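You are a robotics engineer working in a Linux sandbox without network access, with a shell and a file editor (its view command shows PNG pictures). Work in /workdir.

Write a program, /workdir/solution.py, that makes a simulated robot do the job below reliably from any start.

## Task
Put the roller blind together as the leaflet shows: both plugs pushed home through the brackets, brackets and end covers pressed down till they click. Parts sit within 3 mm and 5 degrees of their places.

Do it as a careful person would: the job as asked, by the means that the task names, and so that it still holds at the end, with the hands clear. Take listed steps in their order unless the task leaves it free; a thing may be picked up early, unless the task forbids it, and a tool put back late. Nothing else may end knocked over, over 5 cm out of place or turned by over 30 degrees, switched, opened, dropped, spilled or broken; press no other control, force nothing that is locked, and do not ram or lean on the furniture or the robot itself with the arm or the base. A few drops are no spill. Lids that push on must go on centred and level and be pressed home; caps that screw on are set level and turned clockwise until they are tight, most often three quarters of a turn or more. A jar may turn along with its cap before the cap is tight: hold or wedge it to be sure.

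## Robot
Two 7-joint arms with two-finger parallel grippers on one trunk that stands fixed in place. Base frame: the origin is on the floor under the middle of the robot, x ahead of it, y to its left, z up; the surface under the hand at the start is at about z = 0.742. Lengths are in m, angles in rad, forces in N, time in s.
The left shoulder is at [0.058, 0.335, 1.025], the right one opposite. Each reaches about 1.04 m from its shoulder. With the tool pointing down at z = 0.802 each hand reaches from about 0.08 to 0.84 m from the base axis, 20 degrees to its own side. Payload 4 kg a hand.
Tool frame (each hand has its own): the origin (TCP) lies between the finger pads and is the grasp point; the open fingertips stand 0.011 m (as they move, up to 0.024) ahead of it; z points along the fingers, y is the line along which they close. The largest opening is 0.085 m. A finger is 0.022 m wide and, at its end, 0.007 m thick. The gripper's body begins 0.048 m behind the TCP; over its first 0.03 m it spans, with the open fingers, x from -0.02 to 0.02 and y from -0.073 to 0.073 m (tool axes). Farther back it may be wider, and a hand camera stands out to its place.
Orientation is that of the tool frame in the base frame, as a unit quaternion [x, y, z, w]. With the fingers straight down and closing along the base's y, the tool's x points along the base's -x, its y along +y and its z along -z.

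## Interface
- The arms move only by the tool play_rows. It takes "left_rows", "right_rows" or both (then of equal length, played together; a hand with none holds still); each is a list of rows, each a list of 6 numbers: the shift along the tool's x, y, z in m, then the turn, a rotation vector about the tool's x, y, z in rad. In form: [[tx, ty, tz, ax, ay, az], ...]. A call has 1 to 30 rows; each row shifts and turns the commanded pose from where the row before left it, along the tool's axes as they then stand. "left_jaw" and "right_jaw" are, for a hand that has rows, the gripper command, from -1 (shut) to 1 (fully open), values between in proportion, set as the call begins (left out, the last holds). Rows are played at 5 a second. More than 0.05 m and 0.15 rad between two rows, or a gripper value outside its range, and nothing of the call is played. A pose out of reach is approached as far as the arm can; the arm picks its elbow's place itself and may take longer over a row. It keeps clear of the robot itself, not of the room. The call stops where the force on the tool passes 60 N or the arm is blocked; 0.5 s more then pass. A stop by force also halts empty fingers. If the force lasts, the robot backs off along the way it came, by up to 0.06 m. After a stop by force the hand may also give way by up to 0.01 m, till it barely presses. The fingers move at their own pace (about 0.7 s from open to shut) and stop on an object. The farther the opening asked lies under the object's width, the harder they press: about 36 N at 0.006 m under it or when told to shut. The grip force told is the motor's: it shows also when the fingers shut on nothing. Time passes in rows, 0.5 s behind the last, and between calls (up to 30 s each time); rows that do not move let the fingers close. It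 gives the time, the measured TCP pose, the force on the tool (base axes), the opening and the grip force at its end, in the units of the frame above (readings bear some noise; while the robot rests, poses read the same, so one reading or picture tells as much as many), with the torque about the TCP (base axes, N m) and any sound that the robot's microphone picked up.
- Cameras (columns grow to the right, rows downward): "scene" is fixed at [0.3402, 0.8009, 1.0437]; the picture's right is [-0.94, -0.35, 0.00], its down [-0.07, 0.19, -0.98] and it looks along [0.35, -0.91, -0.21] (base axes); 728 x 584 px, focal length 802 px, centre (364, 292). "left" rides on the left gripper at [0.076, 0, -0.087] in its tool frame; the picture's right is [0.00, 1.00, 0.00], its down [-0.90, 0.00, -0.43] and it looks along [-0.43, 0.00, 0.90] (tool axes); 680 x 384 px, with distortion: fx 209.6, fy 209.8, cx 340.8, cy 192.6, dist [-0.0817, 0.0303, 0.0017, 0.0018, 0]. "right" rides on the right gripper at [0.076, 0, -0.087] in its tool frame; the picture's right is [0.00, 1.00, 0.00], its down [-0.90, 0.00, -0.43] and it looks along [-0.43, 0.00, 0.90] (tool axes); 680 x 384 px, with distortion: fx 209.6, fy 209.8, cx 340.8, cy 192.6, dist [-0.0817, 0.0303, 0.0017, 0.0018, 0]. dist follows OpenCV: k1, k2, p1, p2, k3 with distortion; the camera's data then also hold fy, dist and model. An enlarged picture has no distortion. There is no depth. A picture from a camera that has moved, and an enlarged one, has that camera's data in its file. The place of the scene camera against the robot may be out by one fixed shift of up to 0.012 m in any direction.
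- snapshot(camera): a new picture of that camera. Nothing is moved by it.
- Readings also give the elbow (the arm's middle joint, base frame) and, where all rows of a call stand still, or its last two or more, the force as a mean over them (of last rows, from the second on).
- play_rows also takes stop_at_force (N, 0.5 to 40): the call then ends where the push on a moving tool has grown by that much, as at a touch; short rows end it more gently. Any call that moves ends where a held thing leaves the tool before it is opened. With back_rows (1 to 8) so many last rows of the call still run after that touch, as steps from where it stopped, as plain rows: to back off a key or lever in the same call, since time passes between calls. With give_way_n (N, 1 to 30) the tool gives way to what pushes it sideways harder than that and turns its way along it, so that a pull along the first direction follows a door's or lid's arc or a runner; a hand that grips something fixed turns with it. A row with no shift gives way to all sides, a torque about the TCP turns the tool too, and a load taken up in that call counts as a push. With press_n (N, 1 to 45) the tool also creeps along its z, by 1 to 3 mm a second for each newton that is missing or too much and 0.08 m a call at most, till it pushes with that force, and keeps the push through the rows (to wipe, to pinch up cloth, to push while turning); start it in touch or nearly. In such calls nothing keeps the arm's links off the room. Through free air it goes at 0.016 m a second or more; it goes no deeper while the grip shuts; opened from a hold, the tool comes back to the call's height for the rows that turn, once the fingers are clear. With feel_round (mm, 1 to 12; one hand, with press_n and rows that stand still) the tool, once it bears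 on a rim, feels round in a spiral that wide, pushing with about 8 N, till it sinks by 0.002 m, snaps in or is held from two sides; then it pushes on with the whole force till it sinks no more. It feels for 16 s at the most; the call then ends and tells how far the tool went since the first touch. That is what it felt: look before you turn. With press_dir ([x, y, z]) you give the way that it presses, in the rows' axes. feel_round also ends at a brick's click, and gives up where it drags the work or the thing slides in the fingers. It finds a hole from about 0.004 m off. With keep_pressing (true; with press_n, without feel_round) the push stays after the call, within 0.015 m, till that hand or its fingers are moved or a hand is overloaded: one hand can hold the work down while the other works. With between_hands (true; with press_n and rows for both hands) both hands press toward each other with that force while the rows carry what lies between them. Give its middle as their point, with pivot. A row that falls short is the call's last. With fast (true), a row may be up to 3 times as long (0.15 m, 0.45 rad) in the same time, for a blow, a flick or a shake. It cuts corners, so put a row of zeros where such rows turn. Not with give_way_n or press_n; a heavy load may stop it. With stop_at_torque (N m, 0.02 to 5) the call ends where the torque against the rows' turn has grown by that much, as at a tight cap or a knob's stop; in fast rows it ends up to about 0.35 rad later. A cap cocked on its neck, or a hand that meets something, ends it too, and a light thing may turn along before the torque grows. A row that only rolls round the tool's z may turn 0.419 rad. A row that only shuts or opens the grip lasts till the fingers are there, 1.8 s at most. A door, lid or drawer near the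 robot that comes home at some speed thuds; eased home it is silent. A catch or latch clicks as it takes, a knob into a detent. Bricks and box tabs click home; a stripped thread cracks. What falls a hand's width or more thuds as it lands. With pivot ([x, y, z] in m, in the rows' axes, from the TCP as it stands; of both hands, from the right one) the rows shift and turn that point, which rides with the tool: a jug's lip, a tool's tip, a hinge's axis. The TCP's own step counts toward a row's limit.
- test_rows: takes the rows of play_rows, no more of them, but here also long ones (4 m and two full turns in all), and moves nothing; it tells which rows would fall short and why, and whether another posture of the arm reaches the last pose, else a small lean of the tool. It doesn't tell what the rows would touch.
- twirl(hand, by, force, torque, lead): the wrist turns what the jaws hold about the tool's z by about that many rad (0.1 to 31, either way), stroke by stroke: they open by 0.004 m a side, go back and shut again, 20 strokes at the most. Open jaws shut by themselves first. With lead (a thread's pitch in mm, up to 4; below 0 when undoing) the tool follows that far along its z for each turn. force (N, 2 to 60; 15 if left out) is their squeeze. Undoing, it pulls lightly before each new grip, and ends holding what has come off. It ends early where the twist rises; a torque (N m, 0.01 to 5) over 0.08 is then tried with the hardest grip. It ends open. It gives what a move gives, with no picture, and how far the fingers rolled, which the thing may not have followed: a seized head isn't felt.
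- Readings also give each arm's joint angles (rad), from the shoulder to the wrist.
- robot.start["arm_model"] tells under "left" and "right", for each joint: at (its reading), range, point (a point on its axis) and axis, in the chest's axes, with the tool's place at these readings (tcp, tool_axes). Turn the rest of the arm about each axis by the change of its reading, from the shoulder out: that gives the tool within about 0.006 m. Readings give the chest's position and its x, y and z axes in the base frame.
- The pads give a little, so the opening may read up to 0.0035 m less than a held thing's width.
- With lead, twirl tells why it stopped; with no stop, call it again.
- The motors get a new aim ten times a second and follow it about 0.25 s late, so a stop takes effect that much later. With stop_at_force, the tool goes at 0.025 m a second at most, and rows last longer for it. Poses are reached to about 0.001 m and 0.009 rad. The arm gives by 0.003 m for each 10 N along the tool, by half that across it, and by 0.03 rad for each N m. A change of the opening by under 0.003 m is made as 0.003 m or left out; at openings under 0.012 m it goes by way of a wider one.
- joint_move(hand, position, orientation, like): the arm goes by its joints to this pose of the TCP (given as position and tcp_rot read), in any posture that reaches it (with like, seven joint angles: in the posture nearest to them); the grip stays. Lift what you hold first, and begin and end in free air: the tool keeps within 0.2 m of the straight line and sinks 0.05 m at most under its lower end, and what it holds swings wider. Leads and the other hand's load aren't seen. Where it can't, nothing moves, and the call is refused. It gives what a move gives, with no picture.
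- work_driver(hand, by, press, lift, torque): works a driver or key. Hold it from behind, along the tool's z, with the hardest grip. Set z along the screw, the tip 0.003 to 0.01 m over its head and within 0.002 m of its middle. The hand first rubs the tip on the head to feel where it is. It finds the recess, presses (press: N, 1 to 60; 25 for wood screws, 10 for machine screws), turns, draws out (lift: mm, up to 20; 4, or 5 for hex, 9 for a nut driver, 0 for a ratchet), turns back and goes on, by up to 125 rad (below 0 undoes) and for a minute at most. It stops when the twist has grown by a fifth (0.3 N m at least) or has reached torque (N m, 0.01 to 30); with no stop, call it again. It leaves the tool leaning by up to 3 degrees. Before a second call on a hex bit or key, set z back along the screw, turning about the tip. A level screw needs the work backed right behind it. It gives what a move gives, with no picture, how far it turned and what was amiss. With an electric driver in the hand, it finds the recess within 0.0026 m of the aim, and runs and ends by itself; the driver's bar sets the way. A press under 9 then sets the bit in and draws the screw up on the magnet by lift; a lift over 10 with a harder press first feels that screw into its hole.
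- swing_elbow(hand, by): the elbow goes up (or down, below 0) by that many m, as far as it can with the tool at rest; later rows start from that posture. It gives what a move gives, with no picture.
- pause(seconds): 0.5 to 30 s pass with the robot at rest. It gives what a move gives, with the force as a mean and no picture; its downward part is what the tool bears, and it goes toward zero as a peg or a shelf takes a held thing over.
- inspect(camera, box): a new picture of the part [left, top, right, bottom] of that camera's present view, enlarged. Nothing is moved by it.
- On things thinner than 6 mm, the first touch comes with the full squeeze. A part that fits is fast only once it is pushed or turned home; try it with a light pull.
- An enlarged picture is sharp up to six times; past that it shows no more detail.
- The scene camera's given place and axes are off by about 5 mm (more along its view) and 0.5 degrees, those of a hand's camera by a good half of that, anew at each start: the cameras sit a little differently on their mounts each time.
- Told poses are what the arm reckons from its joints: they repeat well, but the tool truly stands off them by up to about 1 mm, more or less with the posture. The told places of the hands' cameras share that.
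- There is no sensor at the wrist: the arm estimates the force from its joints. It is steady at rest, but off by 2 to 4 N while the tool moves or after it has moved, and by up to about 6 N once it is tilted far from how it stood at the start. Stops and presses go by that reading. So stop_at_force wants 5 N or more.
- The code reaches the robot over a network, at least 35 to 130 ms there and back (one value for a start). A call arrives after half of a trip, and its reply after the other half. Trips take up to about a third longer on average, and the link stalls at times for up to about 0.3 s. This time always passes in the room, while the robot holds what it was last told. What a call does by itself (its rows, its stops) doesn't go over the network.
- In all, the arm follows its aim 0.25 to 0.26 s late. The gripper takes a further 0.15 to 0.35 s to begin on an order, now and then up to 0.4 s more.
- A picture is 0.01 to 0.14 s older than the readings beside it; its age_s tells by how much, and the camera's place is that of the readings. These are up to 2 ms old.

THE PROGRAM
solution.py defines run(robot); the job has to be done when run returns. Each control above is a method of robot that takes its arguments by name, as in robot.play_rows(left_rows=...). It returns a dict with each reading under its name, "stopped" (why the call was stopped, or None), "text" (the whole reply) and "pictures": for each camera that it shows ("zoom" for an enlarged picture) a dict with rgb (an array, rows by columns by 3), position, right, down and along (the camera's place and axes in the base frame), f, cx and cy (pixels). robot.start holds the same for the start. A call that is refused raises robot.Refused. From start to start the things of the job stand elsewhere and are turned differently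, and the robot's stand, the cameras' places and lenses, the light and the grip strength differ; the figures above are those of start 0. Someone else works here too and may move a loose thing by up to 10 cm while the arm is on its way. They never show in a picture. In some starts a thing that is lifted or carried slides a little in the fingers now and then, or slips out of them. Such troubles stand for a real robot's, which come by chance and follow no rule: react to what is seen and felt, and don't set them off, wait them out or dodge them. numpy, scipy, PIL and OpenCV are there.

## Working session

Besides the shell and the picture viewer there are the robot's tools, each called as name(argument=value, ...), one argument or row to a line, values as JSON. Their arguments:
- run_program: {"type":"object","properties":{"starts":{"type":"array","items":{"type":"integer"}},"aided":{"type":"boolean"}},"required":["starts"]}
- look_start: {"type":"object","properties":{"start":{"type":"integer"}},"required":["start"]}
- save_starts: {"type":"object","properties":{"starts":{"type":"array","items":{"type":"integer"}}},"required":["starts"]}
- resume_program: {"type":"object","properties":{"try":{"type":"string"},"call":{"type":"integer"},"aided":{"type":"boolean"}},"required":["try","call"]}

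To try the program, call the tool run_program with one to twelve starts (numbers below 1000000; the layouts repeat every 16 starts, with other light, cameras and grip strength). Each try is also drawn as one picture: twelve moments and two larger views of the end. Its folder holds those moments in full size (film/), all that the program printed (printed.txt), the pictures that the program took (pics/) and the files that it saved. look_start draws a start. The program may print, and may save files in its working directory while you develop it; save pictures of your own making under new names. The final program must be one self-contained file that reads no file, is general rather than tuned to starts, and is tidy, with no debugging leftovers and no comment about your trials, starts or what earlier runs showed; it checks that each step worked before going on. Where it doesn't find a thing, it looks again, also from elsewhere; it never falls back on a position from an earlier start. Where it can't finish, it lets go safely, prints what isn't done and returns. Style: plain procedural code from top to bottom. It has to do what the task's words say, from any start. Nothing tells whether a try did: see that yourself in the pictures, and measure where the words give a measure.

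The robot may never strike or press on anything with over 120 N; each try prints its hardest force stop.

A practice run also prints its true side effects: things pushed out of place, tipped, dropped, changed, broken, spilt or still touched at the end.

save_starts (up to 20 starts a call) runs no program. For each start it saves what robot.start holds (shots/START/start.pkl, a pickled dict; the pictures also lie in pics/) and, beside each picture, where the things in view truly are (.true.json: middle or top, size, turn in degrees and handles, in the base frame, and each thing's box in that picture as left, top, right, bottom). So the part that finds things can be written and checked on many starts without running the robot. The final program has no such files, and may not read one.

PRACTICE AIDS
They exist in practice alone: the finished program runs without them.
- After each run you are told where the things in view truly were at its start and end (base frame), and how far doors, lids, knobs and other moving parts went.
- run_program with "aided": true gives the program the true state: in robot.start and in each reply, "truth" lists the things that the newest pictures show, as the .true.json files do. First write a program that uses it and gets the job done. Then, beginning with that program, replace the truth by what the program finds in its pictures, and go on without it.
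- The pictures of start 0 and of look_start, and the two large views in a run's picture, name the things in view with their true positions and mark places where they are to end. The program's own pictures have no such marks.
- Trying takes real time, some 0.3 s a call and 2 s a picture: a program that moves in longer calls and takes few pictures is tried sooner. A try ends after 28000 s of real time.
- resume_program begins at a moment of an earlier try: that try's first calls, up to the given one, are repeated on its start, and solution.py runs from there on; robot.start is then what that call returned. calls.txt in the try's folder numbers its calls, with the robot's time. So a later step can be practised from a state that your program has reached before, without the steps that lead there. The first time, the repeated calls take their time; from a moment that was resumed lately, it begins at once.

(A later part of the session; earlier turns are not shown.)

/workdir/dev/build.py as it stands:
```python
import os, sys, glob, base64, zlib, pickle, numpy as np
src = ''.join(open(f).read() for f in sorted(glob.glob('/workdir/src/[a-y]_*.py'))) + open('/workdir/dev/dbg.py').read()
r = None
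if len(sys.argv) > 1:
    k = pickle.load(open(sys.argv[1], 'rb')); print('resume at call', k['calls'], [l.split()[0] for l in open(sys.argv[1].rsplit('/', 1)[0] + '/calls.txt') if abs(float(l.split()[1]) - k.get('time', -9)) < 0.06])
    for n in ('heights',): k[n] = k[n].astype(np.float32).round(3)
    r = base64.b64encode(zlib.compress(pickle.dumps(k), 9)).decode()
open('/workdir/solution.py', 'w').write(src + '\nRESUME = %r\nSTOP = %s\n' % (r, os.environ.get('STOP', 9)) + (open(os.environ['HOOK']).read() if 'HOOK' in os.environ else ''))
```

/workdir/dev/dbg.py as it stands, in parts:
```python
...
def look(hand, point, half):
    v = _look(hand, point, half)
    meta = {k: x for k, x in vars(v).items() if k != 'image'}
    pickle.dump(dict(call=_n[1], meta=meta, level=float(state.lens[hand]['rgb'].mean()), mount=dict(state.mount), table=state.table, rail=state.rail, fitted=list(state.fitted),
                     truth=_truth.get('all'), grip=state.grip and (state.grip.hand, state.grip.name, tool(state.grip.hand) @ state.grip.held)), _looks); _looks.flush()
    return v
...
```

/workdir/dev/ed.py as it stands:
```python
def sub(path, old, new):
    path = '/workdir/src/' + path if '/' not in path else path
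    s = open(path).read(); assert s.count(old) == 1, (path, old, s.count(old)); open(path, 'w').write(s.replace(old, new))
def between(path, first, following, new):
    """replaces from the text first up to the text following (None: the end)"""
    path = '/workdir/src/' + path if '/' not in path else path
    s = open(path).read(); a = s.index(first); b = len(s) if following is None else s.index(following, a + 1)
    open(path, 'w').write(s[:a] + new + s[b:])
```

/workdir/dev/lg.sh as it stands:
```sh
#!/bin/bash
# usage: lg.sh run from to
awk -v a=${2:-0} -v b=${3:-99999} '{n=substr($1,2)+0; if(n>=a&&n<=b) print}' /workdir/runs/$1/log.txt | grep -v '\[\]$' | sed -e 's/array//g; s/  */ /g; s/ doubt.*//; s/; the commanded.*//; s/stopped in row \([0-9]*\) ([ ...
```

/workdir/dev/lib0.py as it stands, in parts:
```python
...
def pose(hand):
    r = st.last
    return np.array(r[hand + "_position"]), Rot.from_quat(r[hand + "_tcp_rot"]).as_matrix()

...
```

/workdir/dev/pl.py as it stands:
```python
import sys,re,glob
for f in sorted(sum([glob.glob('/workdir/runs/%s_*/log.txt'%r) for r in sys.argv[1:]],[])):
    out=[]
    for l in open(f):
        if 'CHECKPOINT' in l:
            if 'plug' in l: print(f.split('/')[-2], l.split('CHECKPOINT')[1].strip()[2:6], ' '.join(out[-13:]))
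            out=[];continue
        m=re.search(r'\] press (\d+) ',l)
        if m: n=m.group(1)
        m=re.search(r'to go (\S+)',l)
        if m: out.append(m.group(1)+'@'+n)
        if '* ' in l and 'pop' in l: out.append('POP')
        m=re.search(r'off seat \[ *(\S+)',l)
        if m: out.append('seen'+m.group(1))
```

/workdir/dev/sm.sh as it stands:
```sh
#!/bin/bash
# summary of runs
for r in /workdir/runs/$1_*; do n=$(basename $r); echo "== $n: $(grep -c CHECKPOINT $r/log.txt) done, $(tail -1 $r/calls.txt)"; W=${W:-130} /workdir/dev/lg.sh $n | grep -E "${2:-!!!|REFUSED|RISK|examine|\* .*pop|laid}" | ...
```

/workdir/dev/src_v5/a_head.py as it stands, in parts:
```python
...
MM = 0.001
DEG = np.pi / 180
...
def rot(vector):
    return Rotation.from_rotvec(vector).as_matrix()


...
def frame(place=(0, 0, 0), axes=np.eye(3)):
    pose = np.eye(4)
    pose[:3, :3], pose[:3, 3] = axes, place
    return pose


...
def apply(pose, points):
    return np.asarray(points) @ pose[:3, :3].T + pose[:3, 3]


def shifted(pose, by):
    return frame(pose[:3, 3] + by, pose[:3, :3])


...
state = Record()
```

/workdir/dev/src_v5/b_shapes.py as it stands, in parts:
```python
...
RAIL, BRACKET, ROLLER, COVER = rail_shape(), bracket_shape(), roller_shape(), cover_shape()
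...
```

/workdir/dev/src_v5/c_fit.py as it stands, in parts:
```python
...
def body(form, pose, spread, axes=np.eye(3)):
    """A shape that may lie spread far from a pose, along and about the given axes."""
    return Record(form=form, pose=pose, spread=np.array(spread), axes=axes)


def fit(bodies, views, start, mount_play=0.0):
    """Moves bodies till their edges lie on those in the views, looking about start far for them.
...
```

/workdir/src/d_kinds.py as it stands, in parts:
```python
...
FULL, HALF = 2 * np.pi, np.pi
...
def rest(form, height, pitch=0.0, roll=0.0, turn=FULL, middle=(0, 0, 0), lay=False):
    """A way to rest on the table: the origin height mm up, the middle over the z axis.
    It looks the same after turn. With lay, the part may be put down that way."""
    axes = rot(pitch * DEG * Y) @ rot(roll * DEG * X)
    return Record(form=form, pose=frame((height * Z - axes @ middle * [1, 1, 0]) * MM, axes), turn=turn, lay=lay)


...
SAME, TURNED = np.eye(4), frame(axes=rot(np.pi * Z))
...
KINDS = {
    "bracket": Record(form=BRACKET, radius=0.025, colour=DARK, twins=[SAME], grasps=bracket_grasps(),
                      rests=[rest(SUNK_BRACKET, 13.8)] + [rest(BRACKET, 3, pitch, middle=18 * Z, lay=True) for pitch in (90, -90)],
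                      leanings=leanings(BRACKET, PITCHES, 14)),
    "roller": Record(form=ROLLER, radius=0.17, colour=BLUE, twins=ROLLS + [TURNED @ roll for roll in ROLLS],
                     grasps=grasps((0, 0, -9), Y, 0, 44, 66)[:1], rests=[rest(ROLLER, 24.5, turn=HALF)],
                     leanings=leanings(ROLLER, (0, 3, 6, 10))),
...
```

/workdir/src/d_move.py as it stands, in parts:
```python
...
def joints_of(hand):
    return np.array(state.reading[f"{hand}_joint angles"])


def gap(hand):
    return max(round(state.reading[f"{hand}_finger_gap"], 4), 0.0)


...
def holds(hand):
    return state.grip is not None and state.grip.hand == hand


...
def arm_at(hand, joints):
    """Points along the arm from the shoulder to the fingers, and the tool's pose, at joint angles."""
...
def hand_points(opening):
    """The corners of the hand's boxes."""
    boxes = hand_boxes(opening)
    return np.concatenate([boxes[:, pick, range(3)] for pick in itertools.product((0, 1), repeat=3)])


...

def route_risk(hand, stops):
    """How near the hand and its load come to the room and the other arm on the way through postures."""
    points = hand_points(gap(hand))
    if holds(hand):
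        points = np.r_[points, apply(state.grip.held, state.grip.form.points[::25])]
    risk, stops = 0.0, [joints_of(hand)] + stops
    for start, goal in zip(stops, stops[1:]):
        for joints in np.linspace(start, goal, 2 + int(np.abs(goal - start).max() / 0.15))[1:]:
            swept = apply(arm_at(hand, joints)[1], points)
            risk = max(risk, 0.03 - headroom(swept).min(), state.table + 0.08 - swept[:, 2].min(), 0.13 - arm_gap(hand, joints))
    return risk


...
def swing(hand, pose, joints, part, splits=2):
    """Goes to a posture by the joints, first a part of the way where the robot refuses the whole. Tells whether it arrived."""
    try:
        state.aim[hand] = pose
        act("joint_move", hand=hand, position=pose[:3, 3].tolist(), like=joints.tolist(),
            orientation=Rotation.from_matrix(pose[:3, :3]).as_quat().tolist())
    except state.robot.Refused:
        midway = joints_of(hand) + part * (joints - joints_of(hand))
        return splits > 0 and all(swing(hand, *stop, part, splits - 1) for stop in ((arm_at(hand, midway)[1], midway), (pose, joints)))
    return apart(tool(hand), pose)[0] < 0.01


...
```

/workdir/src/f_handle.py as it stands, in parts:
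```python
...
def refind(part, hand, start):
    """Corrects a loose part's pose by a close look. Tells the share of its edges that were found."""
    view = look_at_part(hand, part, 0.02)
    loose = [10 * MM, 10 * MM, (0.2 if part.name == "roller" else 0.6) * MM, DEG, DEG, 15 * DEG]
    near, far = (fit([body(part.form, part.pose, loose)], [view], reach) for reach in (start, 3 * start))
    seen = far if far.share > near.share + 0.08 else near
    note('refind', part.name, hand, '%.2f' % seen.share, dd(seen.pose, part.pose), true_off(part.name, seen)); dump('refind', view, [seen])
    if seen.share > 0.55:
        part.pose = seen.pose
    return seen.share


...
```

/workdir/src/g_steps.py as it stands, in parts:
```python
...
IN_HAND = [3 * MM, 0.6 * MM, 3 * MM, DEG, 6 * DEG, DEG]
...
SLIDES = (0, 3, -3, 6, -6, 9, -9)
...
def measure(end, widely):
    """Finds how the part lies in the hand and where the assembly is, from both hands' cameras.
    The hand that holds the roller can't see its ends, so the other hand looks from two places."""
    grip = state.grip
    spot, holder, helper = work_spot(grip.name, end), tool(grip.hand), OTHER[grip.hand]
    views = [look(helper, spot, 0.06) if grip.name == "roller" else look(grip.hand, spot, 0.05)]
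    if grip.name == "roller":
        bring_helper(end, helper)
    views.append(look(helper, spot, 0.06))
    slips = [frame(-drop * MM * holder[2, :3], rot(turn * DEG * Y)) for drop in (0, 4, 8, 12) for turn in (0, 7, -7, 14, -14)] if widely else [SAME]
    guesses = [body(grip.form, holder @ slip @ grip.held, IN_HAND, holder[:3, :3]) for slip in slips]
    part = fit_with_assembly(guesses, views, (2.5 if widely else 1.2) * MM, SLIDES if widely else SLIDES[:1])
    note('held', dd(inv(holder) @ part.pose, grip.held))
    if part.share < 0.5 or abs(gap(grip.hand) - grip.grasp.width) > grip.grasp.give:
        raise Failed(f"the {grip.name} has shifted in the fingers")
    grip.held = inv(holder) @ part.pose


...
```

```bash
cd /workdir && cp -r src dev/src_v6 && python3 - <<'E'
exec(open('/workdir/dev/ed.py').read())
sub('d_kinds.py','rests=[rest(ROLLER, 24.5, turn=HALF)],','rests=[rest(ROLLER, height, turn=HALF) for height in (28, 22)],')
sub('f_handle.py','''    loose = [10 * MM, 10 * MM, (0.2 if part.name == "roller" else 0.6) * MM, DEG, DEG, 15 * DEG]
    near, far = (fit([body(part.form, part.pose, loose)], [view], reach) for reach in (start, 3 * start))
    seen = far if far.share > near.share + 0.08 else near
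''','''    loose = [10 * MM, 10 * MM, 0.6 * MM, DEG, DEG, 15 * DEG]
    poses = [part.pose] + [shifted(part.pose, (state.table + way.pose[2, 3] - part.pose[2, 3]) * Z)
                           for way in KINDS["roller"].rests if part.name == "roller"]
    near, far = (max((fit([body(part.form, pose, loose)], [view], reach) for pose in poses), key=lambda item: item.share)
                 for reach in (start, 3 * start))
    seen = far if far.share > near.share + 0.08 else near
''')
sub('f_handle.py','''    """Corrects a loose part's pose by a close look. Tells the share of its edges that were found."""''','''    """Corrects a loose part's pose by a close look. Tells the share of its edges that were found.
    The roller may lie on its rest or lower, on the table."""''')
sub('g_steps.py','''    slips = [frame(-drop * MM * holder[2, :3], rot(turn * DEG * Y)) for drop in (0, 4, 8, 12) for turn in (0, 7, -7, 14, -14)] if widely else [SAME]
    guesses = [body(grip.form, holder @ slip @ grip.held, IN_HAND, holder[:3, :3]) for slip in slips]
''','''    turns = np.array(SLIDES[:5]) * MM / KINDS[grip.name].radius
    slips = [frame(-drop * MM * holder[2, :3], rot(turn * Y)) for drop in (0, 4, 8, 12) for turn in turns]
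    slips += [frame(1.5 * slide * MM * X) for slide in SLIDES[1:]]
    guesses = [body(grip.form, holder @ slip @ grip.held, IN_HAND, holder[:3, :3]) for slip in (slips if widely else slips[:1])]
''')
E
python3 dev/build.py; sed -n 1,40p dev/t11.py
```

```text
exec(open('/workdir/dev/sv.py').read())
import time
gt = pickle.load(open('/workdir/dev/gt.pkl', 'rb'))
names = {'rail': 'blind rail', 'bracket': 'blind bracket', 'roller': 'blind roller', 'cover': 'end cover'}
out = []
def note(*a): out.append(a)
for s in map(int, sys.argv[1:]):
    views, truth = load(s); t0 = time.time()
    vars(state).update(mount={h: np.eye(4) for h in HANDS}, table=0.742, levels={}, table_colour={}, rail=None, found={}, fitted=[], grip=None, placed=False, refuted=[], last_seen={}, borne=[])
    for v in views: add_edge_maps(v)
    map_table(views); state.rail = find_rail(views)
    T = [t for t in truth if t['name'] == 'blind rail'][0]
    line = '%d rail err %.0f %s' % (s, 1e3 * np.linalg.norm(state.rail[:2, 3] - T['centre'][:2]), ' '.join('%.2f/%.2f' % r[:2] for r in out[-1][1][:3]))
    state.mount, state.table = gt[s]['mount'], gt[s]['table']
    map_table(views)
    for name in KINDS:
        P = np.array([t['centre'] for t in truth if t['name'] == names.get(name, name)])
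        parts = find_parts(name, views)
        line += ' | %s ' % name[:3] + ' '.join('%s%.2f' % ('' if np.linalg.norm(P - centre(p), axis=1).min() < 0.013 else 'x', p.merit) for p in parts[:wanted(name) + 1])
    print(line, '%.0fs' % (time.time() - t0), flush=True)
```

run_program(
  starts=[55,20,51],
  aided=true,
)

```text
start 55: the program ran to its end; ended at 1218 s after 470 calls; force stops 0; side effects: none; picture: runs/045_start55/film.png
truly, at the start (base frame, m): blind rail middle [0.57, 0.102, 0.754], turned -95.0 degrees; blind roller middle [0.436, 0.114, 0.773], turned -96.0 degrees; spring plug middle [0.554, 0.362, 0.762], turned -135.0 degrees; idle plug middle [0.356, -0.021, 0.762], turned 83.0 degrees; blind bracket middle [0.73, 0.141, 0.776], turned -116.0 degrees; blind bracket middle [0.708, 0.096, 0.776], turned -116.0 degrees; end cover middle [0.727, -0.049, 0.757], turned -125.0 degrees; end cover middle [0.575, -0.175, 0.757], turned 176.0 degrees; plug rest middle [0.45, 0.381, 0.753], turned 110.0 degrees; plug rest middle [0.448, -0.155, 0.753], turned -95.0 degrees; roller rest middle [0.436, 0.114, 0.75], turned -96.0 degrees; backup power module middle [0.419, -0.306, 0.763], turned -95.0 degrees; bracket rest middle [0.719, 0.118, 0.751], turned -116.0 degrees; data module middle [0.509, -0.314, 0.763], turned -95.0 degrees
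truly, at the end (base frame, m): blind rail middle [0.568, 0.1, 0.754], turned -96.0 degrees; blind roller middle [0.568, 0.099, 0.781], turned -96.0 degrees; spring plug middle [0.584, 0.255, 0.781], turned -96.0 degrees; idle plug middle [0.55, -0.069, 0.781], turned -96.0 degrees; blind bracket middle [0.549, -0.074, 0.776], turned -96.0 degrees; end cover middle [0.549, -0.08, 0.783], turned -96.0 degrees; end cover middle [0.587, 0.28, 0.783], turned 83.0 degrees; plug rest middle [0.45, 0.381, 0.753], turned 110.0 degrees; plug rest middle [0.448, -0.155, 0.753], turned -95.0 degrees; roller rest middle [0.436, 0.114, 0.75], turned -96.0 degrees; backup power module middle [0.419, -0.306, 0.763], turned -95.0 degrees; bracket rest middle [0.719, 0.118, 0.751], turned -116.0 degrees; data module middle [0.509, -0.314, 0.763], turned -95.0 degrees

start 20: the program ran to its end; ended at 1795 s after 702 calls; force stops 0; side effects: none; picture: runs/045_start20/film.png
truly, at the start (base frame, m): blind rail middle [0.528, 0.1, 0.743], turned -90.0 degrees; blind roller middle [0.326, 0.065, 0.756], turned -85.0 degrees; spring plug middle [0.538, 0.362, 0.75], turned 152.0 degrees; idle plug middle [0.403, -0.097, 0.751], turned -8.0 degrees; blind bracket middle [0.64, 0.172, 0.765], turned -89.0 degrees; blind bracket middle [0.641, 0.122, 0.765], turned -89.0 degrees; end cover middle [0.639, 0.027, 0.746], turned 154.0 degrees; end cover middle [0.621, -0.194, 0.746], turned 54.0 degrees; plug rest middle [0.399, 0.356, 0.741], turned 93.0 degrees; roller rest middle [0.392, 0.101, 0.739], turned -87.0 degrees; plug rest middle [0.425, -0.165, 0.741], turned -87.0 degrees; bracket rest middle [0.641, 0.147, 0.74], turned -89.0 degrees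; backup power module middle [0.418, -0.318, 0.752], turned -87.0 degrees; data module middle [0.507, -0.314, 0.752], turned -87.0 degrees
truly, at the end (base frame, m): blind rail middle [0.529, 0.093, 0.743], turned -90.0 degrees; blind roller middle [0.529, 0.093, 0.769], turned -90.0 degrees; spring plug middle [0.53, 0.249, 0.769], turned -90.0 degrees; idle plug middle [0.528, -0.076, 0.769], turned -90.0 degrees; blind bracket middle [0.528, -0.081, 0.765], turned -90.0 degrees; end cover middle [0.53, 0.274, 0.771], turned 90.0 degrees; end cover middle [0.528, -0.088, 0.771], turned -91.0 degrees; plug rest middle [0.399, 0.356, 0.741], turned 93.0 degrees; roller rest middle [0.392, 0.101, 0.739], turned -87.0 degrees; plug rest middle [0.422, -0.167, 0.741], turned -87.0 degrees; bracket rest middle [0.64, 0.147, 0.74], turned -89.0 degrees; backup power module middle [0.418, -0.318, 0.752], turned -87.0 degrees; data module middle [0.507, -0.314, 0.752], turned -87.0 degrees
Trying again: the bracket slipped out of the fingers
Trying again: the roller slipped out of the fingers
Trying again: the idle plug slipped out of the fingers
Trying again: the cover slipped out of the fingers
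Trying again: the cover slipped out of the fingers

start 51: the program ran to its end; ended at 1454 s after 587 calls; force stops 0; side effects: none; picture: runs/045_start51/film.png
truly, at the start (base frame, m): blind rail middle [0.604, 0.25, 0.757], turned 91.0 degrees; blind roller middle [0.522, 0.115, 0.776], turned -92.0 degrees; spring plug middle [0.424, 0.424, 0.765], turned -36.0 degrees; idle plug middle [0.528, -0.197, 0.765], turned -40.0 degrees; blind bracket middle [0.721, 0.286, 0.779], turned -73.0 degrees; blind bracket middle [0.735, 0.238, 0.779], turned -73.0 degrees; end cover middle [0.704, -0.088, 0.761], turned -55.0 degrees; end cover middle [0.597, -0.024, 0.761], turned -174.0 degrees; plug rest middle [0.516, 0.436, 0.756], turned 67.0 degrees; plug rest middle [0.504, -0.121, 0.756], turned -91.0 degrees; roller rest middle [0.522, 0.115, 0.754], turned -92.0 degrees; backup power module middle [0.485, -0.273, 0.767], turned -91.0 degrees
truly, at the end (base frame, m): blind rail middle [0.6, 0.243, 0.757], turned 91.0 degrees; blind roller middle [0.6, 0.242, 0.784], turned -89.0 degrees; spring plug middle [0.598, 0.399, 0.784], turned -89.0 degrees; idle plug middle [0.603, 0.073, 0.784], turned -88.0 degrees; blind bracket middle [0.603, 0.068, 0.779], turned -89.0 degrees; end cover middle [0.603, 0.062, 0.786], turned -90.0 degrees; end cover middle [0.598, 0.423, 0.786], turned -89.0 degrees; plug rest middle [0.516, 0.436, 0.756], turned 67.0 degrees; plug rest middle [0.504, -0.121, 0.756], turned -91.0 degrees; roller rest middle [0.522, 0.114, 0.754], turned -92.0 degrees; backup power module middle [0.485, -0.273, 0.767], turned -91.0 degrees
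Trying again: the bracket slipped out of the fingers
```

View /workdir/runs/045_start20/film.png

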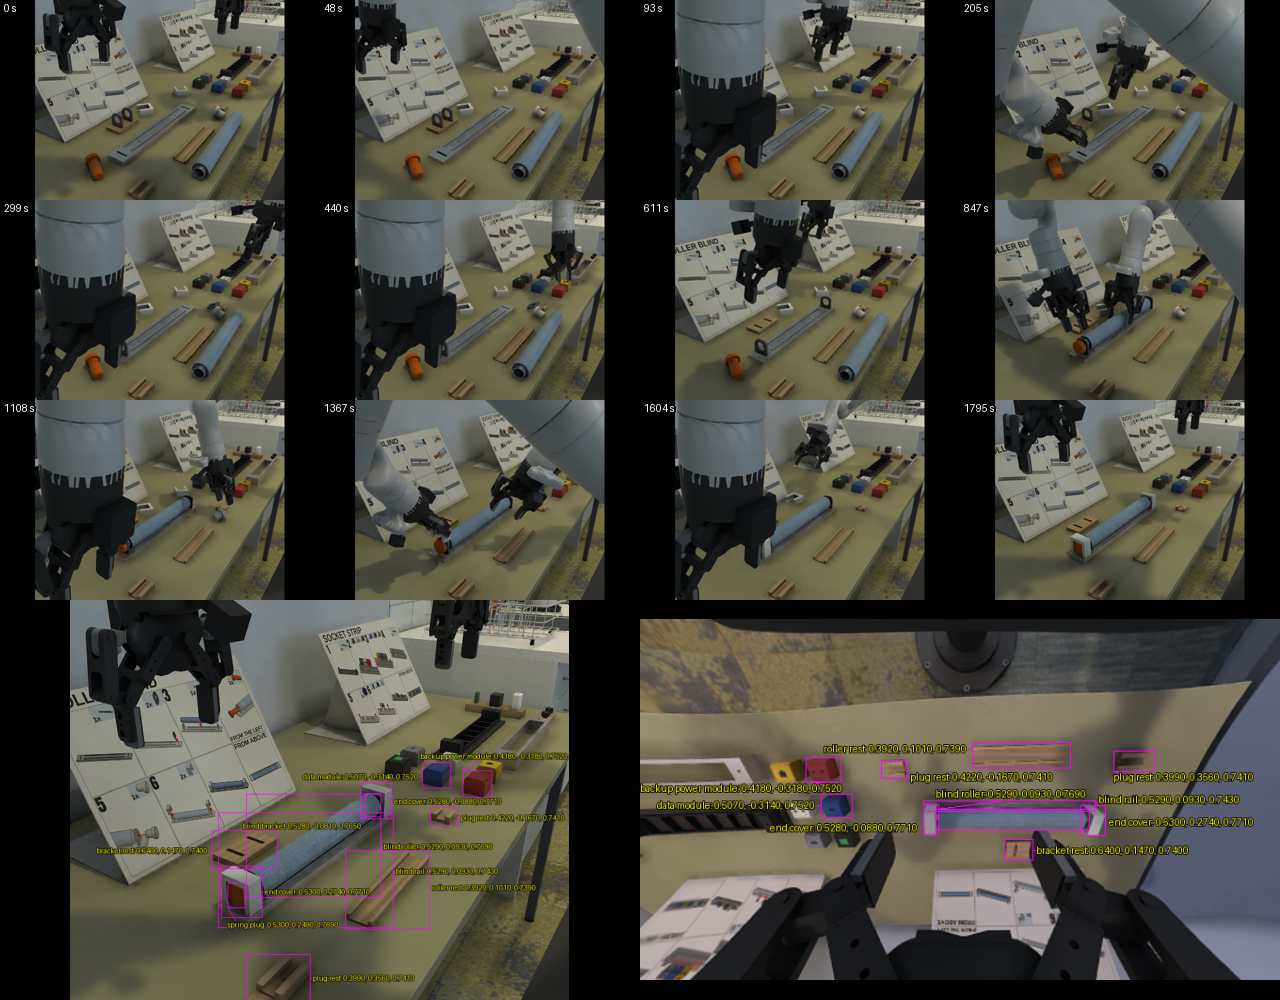

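```bash
cd /workdir && for r in runs/045*; do echo $r; grep "refind roller" $r/log.txt | cut -c1-120; done; N=22 dev/sm.sh 045; python3 dev/pl.py 045
```

```text
runs/045_start20
[209 570s] refind roller right 0.96 [-2.6 -0.7 -4.8][ 0.1  0.4 -0.4] true[ 0.4  0.3 -0. ]
[213 576s] refind roller right 0.99 [-0.   0.4  0.6][-0.1  0.2  0. ] true[0.4 0.7 0.6]
[235 632s] refind roller right 0.92 [-2.7  0.  -4.8][-0.  -0.4 -0.1] true[ 0.   1.  -0.1]
[239 638s] refind roller right 0.98 [-0.1  3.4  1.2][ 0.  -0.1 -0.1] true[-0.1  4.3  1.2]
runs/045_start51
[197 570s] refind roller left 0.92 [-1.9 -0.3 -0.8][-0.3  0.5 -0.3] true[-2.   0.3 -0.3]
[201 578s] refind roller left 0.97 [ 0.9 -3.4  1.3][0.7 0.1 0.2] true[-1.1 -3.1  0.9]
runs/045_start55
[139 392s] refind roller left 0.94 [ 0.1 -0.4 -0.9][0.1 0.2 0.1] true[ 0.4 -0.4 -0.7]
[144 409s] refind roller right 0.98 [-0.7  0.5  1.3][ 0.1 -0.3 -0.7] true[-0.3  0.1  0.6]
== 045_start20: 7 done, 698 1794.9 s snapshot
[104 281s] !!! Trying again: the bracket slipped out of the fingers
[129 362s] RISK right room 0.012 low 0.012 arm 0.196 2 [638.3 129.7 873.1] [ 78.3 17.4 128.2]
[145 410s] examine bracket 0.82 0.46 L43 [ 454.4 -168.2 745.6] [ 2.5 -64.4 -85.6] true[-0.6 1. 0.2]
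[158 468s] laid [ 0.3 -0.3 1.5][-0.2 0. 0. ] F [0.2 0.3 0. ] gap 13.3 stop25: touch
[174 494s] REFUSED joint_move it found no way there; nothing moved right [ 0.45 -0.1 0.97] [-0.18 0.4 -0.41 1.88 -0.66 0.88 -1.34]
[175 494s] REFUSED joint_move it found no way there; nothing moved right [ 0.56 -0.05 0.89] [ 0.26 0.54 -0.19 1.94 -0.88 0.14 -0.4
[218 587s] !!! Trying again: the roller slipped out of the fingers
[381 979s] !!! Trying again: the idle plug slipped out of the fingers
[414 1086s] laid [0.4 0.2 0.4][ 0.2 0.1 -0. ] F [ 0.1 -2. 0.7] gap 25.6 stop27: touch
[498 1280s] laid [0.2 0.1 1. ][-0. -0.1 0.3] F [1.7 0.1 0.2] gap 50.8 stop26: touch
[556 1421s] RISK right room -0.013 low 0.118 arm 0.670 2 [ 633.4 -267.6 873.1] [-80. 46. 180.]
[571 1457s] !!! Trying again: the cover slipped out of the fingers
[602 1538s] REFUSED joint_move it found no way there; nothing moved left [ 0.66 -0.11 0.87] [ 0.43 1.1 -0.19 0.68 -0.23 1.17 -2. ]
[603 1538s] REFUSED joint_move it found no way there; nothing moved left [ 0.69 -0.31 0.91] [ 0.62 1.09 -0.28 1.01 -0.71 0.1 -0.54
[608 1560s] laid [0.8 0.6 1.3][-0.6 -0.2 0. ] F [ 1. -1.9 0.6] gap 50.8 stop29: touch
[625 1600s] !!! Trying again: the cover slipped out of the fingers
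== 045_start51: 7 done, 584 1453.5 s snapshot
[96 261s] !!! Trying again: the bracket slipped out of the fingers
[132 393s] examine bracket 0.76 0.53 L34 [561.6 33.6 757.5] [ 1.3 73.9 -78.9] true[ 0.6 -0.4 0.5]
[149 462s] laid [0.2 0.2 2.8][-0.1 -0.2 0.1] F [-1.4 0.4 1.9] gap 12.7 stop7: touch
[385 1000s] REFUSED joint_move it found no way there; nothing moved right [ 0.59 -0.04 0.89] [ 0.7 0.81 -0.24 2.07 -1.01 -1.11 0.3
[389 1021s] laid [0.2 0. 0.7][ 0.3 0. -0.1] F [ 2.5 -2.8 -0.2] gap 50.8 stop28: touch
[529 1319s] laid [ 0.2 -0.4 0.9][-0.1 0. -0.2] F [ 2. -0.1 1. ] gap 50.8 stop29: touch
[544 1346s] REFUSED joint_move it found no way there; nothing moved right [0.45 0.05 0.99] [ 0.2 0.46 -0.36 1.72 -0.63 0.75 -1.65]
[545 1346s] REFUSED joint_move it found no way there; nothing moved right [0.58 0.02 0.91] [ 0.39 0.57 -0.17 1.81 -0.83 0.13 -0.53
== 045_start55: 7 done, 470 1218.0 s snapshot
[333 844s] laid [0.6 0.2 0.7][-0.1 0.2 0.2] F [ 0.4 -1.6 1.6] gap 51.1 stop26: touch
[409 1045s] laid [-0.5 -1.7 0.9][ 0.1 -0. 0.2] F [-1.2 0.3 3.2] gap 50.7 stop27: touch
045_start20 spri 13.9@9 8.7@6 4.7@4 2.2@4 -0.8@4 -1.7@4 -1.9@5 -2.2@6 seen-3. -0.3@6 -0.3@4 -0.4@5 seen-0.
045_start20 idle 23.6@10 21.6@11 17.4@13 13.9@14 8.8@14 4.3@12 0.8@9 -1.0@6 -1.7@5 -2.0@7 -1.9@8 seen0.1
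045_start51 spri 43.0@11 32.6@10 23.8@9 16.0@9 9.8@7 6.0@5 3.4@4 1.1@4 -0.2@4 -0.4@4 -0.5@5 seen-0.3
045_start51 idle 24.6@10 21.7@11 17.7@13 12.8@14 8.4@13 6.1@12 3.9@11 2.4@10 0.6@10 -1.1@9 -1.3@9 -1.4@10 seen0.5
045_start55 spri 37.1@11 28.1@11 20.1@11 12.3@10 7.2@7 5.2@4 2.7@4 1.8@4 -1.0@5 -1.7@4 -1.8@5 -1.8@7 seen0.4
045_start55 idle 21.5@10 13.9@11 8.5@9 4.5@6 2.6@4 1.3@4 -0.7@4 -1.8@4 -1.9@4 -1.4@6 seen0.
```

```bash
cd /workdir && grep RISK runs/04[1345]*/log.txt | awk '{ if ($6<0.0 || $8<0.045 || $10<0.09) print }' | sed 's/runs\///; s/\/log.txt//' | cut -c1-150 | head -50; W=170 dev/lg.sh 045_start20 118 146; sed -n 128,136p runs/045_start20/calls.txt | cut -c1-260
```

```text
041_start33:[493 1227s] RISK right room -0.017 low 0.168 arm 0.649 2 [ 300.  -570.   997.9] [  0.   -8.6 180. ]
041_start34:[268 767s] RISK left room 0.146 low 0.187 arm 0.064 1 [ 479.4 -158.2  959.5] [-30.7   3.4 153.4]
041_start34:[291 804s] RISK left room 0.153 low 0.200 arm 0.047 1 [300.  570.  988.9] [  0.   -8.6 180. ]
041_start38:[94 265s] RISK right room 0.100 low 0.122 arm 0.058 2 [457.3 223.  874.2] [  34.   -52.1 -174.8]
041_start38:[118 305s] RISK right room 0.090 low 0.123 arm 0.065 1 [ 300.  -570.   984.2] [  0.   -8.6 180. ]
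041_start40:[137 320s] RISK left room 0.074 low 0.118 arm 0.017 1 [300.  570.  992.7] [  0.   -8.6 180. ]
041_start42:[388 887s] RISK right room 0.092 low 0.116 arm 0.051 2 [319.5  57.2 877.8] [ 68.3 -35.5 167. ]
041_start43:[103 346s] RISK right room -0.001 low 0.116 arm 0.167 2 [577.1 176.8 888. ] [  91.7  -35.5 -167. ]
041_start43:[188 521s] RISK right room -0.023 low 0.116 arm 0.379 3 [404.7 102.6 888. ] [ 87.   -0.1 169.8]
041_start43:[285 729s] RISK right room -0.002 low 0.095 arm 0.261 3 [494.2 164.  890.2] [  21.7   17.4 -128.2]
041_start44:[183 508s] RISK left room -0.019 low 0.247 arm 0.447 1 [672.9 310.9 995.9] [  0.  -11.5 180. ]
041_start44:[286 861s] RISK right room -0.011 low 0.093 arm 0.670 2 [ 704.1 -191.5  876.2] [ 50.1 -51.2 179.1]
043_start43:[12 35s] RISK right room -0.015 low 0.238 arm 0.507 1 [ 300. -570.  992.] [  0.   -8.6 180. ]
043_start43:[26 89s] RISK right room -0.030 low 0.203 arm 0.440 2 [360.4   8.2 992. ] [  0.   -8.6 180. ]
043_start43:[43 142s] RISK right room -0.028 low 0.172 arm 0.488 2 [ 300. -570.  998.] [  0.   -8.6 180. ]
043_start43:[66 234s] RISK right room -0.032 low 0.106 arm 0.199 3 [382.8  87.4 888. ] [ -10.5   11.5 -153.2]
043_start43:[103 291s] RISK right room -0.012 low 0.238 arm 0.513 1 [ 300. -570.  998.] [  0.   -8.6 180. ]
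043_start43:[135 373s] RISK right room -0.034 low 0.106 arm 0.186 3 [ 443.  -261.6  888. ] [-169.5   11.5  153.2]
043_start43:[197 520s] RISK right room -0.020 low 0.116 arm 0.323 3 [315.2 118.7 888. ] [  88.2    0.1 -170.1]
043_start43:[221 568s] RISK right room -0.007 low 0.238 arm 0.509 1 [ 300. -570.  998.] [  0.   -8.6 180. ]
043_start43:[226 590s] RISK right room -0.027 low 0.116 arm 0.290 3 [312.1 119.  888. ] [ 88.1  -0.1 169.9]
043_start43:[263 667s] RISK right room -0.011 low 0.164 arm 0.223 2 [ 300. -570.  998.] [  0.   -8.6 180. ]
043_start43:[283 714s] RISK right room -0.048 low 0.115 arm 0.201 3 [356.4 134.7 890.3] [171.4  33.8 167.6]
043_start43:[327 792s] RISK right room -0.023 low 0.160 arm 0.164 2 [ 300. -570.  998.] [  0.   -8.6 180. ]
043_start43:[337 820s] RISK right room -0.024 low 0.113 arm 0.158 3 [414.4  83.7 888. ] [  83.1  -20.  -169.3]
043_start43:[364 873s] RISK right room -0.024 low 0.160 arm 0.155 2 [ 300. -570.  998.] [  0.   -8.6 180. ]
043_start43:[487 1147s] RISK right room -0.030 low 0.178 arm 0.529 2 [ 300. -570.  998.] [  0.   -8.6 180. ]
043_start43:[506 1190s] RISK right room -0.023 low 0.102 arm 0.229 2 [531.5 113.  888. ] [  44.6  -13.8 -147.5]
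043_start43:[544 1262s] RISK right room -0.013 low 0.238 arm 0.507 1 [ 300. -570.  998.] [  0.   -8.6 180. ]
043_start43:[592 1401s] RISK right room -0.039 low 0.167 arm 0.614 2 [ 300. -570.  998.] [  0.   -8.6 180. ]
043_start43:[607 1433s] RISK right room -0.038 low 0.102 arm 0.137 3 [ 510.5 -248.5  888. ] [  44.6  -13.8 -147.5]
043_start43:[666 1570s] RISK right room -0.031 low 0.173 arm 0.574 2 [ 300. -570.  998.] [  0.   -8.6 180. ]
043_start56:[31 78s] RISK right room -0.011 low 0.207 arm 0.391 2 [397.9 126.4 987.5] [  0.   -8.6 180. ]
043_start56:[48 132s] RISK right room -0.011 low 0.173 arm 0.444 2 [ 300.  -570.   993.1] [  0.   -8.6 180. ]
043_start56:[63 188s] RISK right room -0.039 low 0.106 arm 0.204 3 [358.3 229.9 883.1] [ -30.5   11.5 -153.2]
043_start56:[105 250s] RISK right room -0.011 low 0.238 arm 0.517 1 [ 300.  -570.   993.1] [  0.   -8.6 180. ]
043_start56:[176 424s] RISK right room -0.017 low 0.162 arm 0.537 2 [ 300.  -570.   993.1] [  0.   -8.6 180. ]
043_start56:[226 531s] RISK right room -0.007 low 0.116 arm 0.306 3 [333.7 171.6 883.1] [ 100.2   -0.5 -170.3]
043_start56:[311 750s] RISK right room -0.034 low 0.090 arm 0.212 3 [379.3 266.5 883.1] [142.2  -7.  119.3]
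043_start56:[355 825s] RISK right room -0.010 low 0.168 arm 0.166 2 [ 300.  -570.   993.1] [  0.   -8.6 180. ]
043_start56:[365 854s] RISK right room -0.011 low 0.120 arm 0.196 3 [448.6 199.2 883.1] [ 87.6 -20.4 180. ]
043_start56:[388 899s] RISK right room -0.011 low 0.168 arm 0.188 2 [ 300.  -570.   993.1] [  0.   -8.6 180. ]
043_start56:[511 1167s] RISK right room -0.035 low 0.095 arm 0.201 3 [375.5 248.7 888.1] [142.2  -7.  119.3]
043_start56:[603 1401s] RISK right room -0.023 low 0.116 arm 0.169 2 [601.1 -57.9 883.1] [  91.7  -35.5 -167. ]
043_start56:[653 1528s] RISK right room -0.019 low 0.161 arm 0.537 2 [ 300.  -570.   993.1] [  0.   -8.6 180. ]
044_start50:[320 708s] RISK left room 0.077 low 0.078 arm 0.073 2 [349.7 179.  878.6] [  54.   -52.1 -174.8]
044_start50:[331 730s] RISK left room 0.080 low 0.080 arm 0.079 2 [659.7 325.3 882.3] [-68.5 -14.7 162.9]
044_start50:[571 1234s] RISK left room 0.077 low 0.086 arm 0.085 2 [351.3 181.  878.6] [  54.   -52.1 -174.8]
044_start50:[733 1559s] RISK left room 0.085 low 0.086 arm 0.086 2 [351.  180.4 878.6] [  54.   -52.1 -174.8]
044_start50:[797 1673s] RISK left room 0.071 low 0.078 arm 0.074 2 [350.2 181.3 878.6] [  54.   -52.1 -174.8]
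[119 315s] rail [(0.79, 0.47, ([0.53, 0.1 ])), (0.65, 0.27, ([0.53, 0.14])), (0.59, 0.23, ([0.53, 0.05])), (0.58, 0.2, ([0.53, 0.19]))]
[119 315s] bracket [(0.62, 0.33, 0.36, ([0.75, 0.09])), (0.51, 0.18, 0.35, ([ 0.45, -0.15])), (0.6, 0.16, 0.17, ([ 0.53, -0.3 ])), (0.37, 0.08, 0.17, ([ 0.46, -0.14]))]
[123 349s] refind bracket right 0.26 [ 1.3 -0.8 0. ][-1. 0. 3.3] true[ 225.1 -181.5 4.7]
[129 362s] RISK right room 0.012 low 0.012 arm 0.196 2 [638.3 129.7 873.1] [ 78.3 17.4 128.2]
[138 396s] refind bracket right 0.31 [ 0.4 -1.8 -0.1][ 0.1 -1.4 0.7] true[ -0.3 -2.4 -10. ]
[145 410s] examine bracket 0.82 0.46 L43 [ 454.4 -168.2 745.6] [ 2.5 -64.4 -85.6] true[-0.6 1. 0.2]
[145 410s] plan bracket right [23] cost 3.38 [638. -80. 736.1] [ 0. -90. 0.]
128 360.1 s play_rows
129 360.2 s inspect
130 361.9 s play_rows
131 368.1 s joint_move
132 370.0 s joint_move
133 371.2 s play_rows
134 371.2 s inspect
135 386.7 s joint_move
136 392.4 s joint_move
```

```bash
cd /workdir && python3 - <<'E'
exec(open('/workdir/dev/ed.py').read())
sub('d_move.py','''def route_risk(hand, stops):
    """How near the hand and its load come to the room and the other arm on the way through postures."""
    points = hand_points(gap(hand))
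    if holds(hand):
        points = np.r_[points, apply(state.grip.held, state.grip.form.points[::25])]
    risk, stops = 0.0, [joints_of(hand)] + stops
    for start, goal in zip(stops, stops[1:]):
        for joints in np.linspace(start, goal, 2 + int(np.abs(goal - start).max() / 0.15))[1:]:
            swept = apply(arm_at(hand, joints)[1], points)
''','''def hand_and_load(hand, joints):
    """Points on a hand and on what it holds, at joint angles."""
    points = hand_points(gap(hand))
    if holds(hand):
        points = np.r_[points, apply(state.grip.held, state.grip.form.points[::25])]
    return apply(arm_at(hand, joints)[1], points)


def route_risk(hand, stops):
    """How near the hand and its load come to the room and the other arm on the way through postures."""
    risk, stops = 0.0, [joints_of(hand)] + stops
    for start, goal in zip(stops, stops[1:]):
        for joints in np.linspace(start, goal, 2 + int(np.abs(goal - start).max() / 0.15))[1:]:
            swept = hand_and_load(hand, joints)
''')
sub('d_move.py','''        return splits > 0 and all(swing(hand, *stop, part, splits - 1) for stop in ((arm_at(hand, midway)[1], midway), (pose, joints)))
''','''        if splits == 0 or hand_and_load(hand, midway)[:, 2].min() < state.table + 0.06:
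            return False
        return all(swing(hand, *stop, part, splits - 1) for stop in ((arm_at(hand, midway)[1], midway), (pose, joints)))
''')
E
python3 dev/build.py; df -h /workdir | tail -1
```

```text
/dev/vda        252G  9.2G   72G  12% /
```

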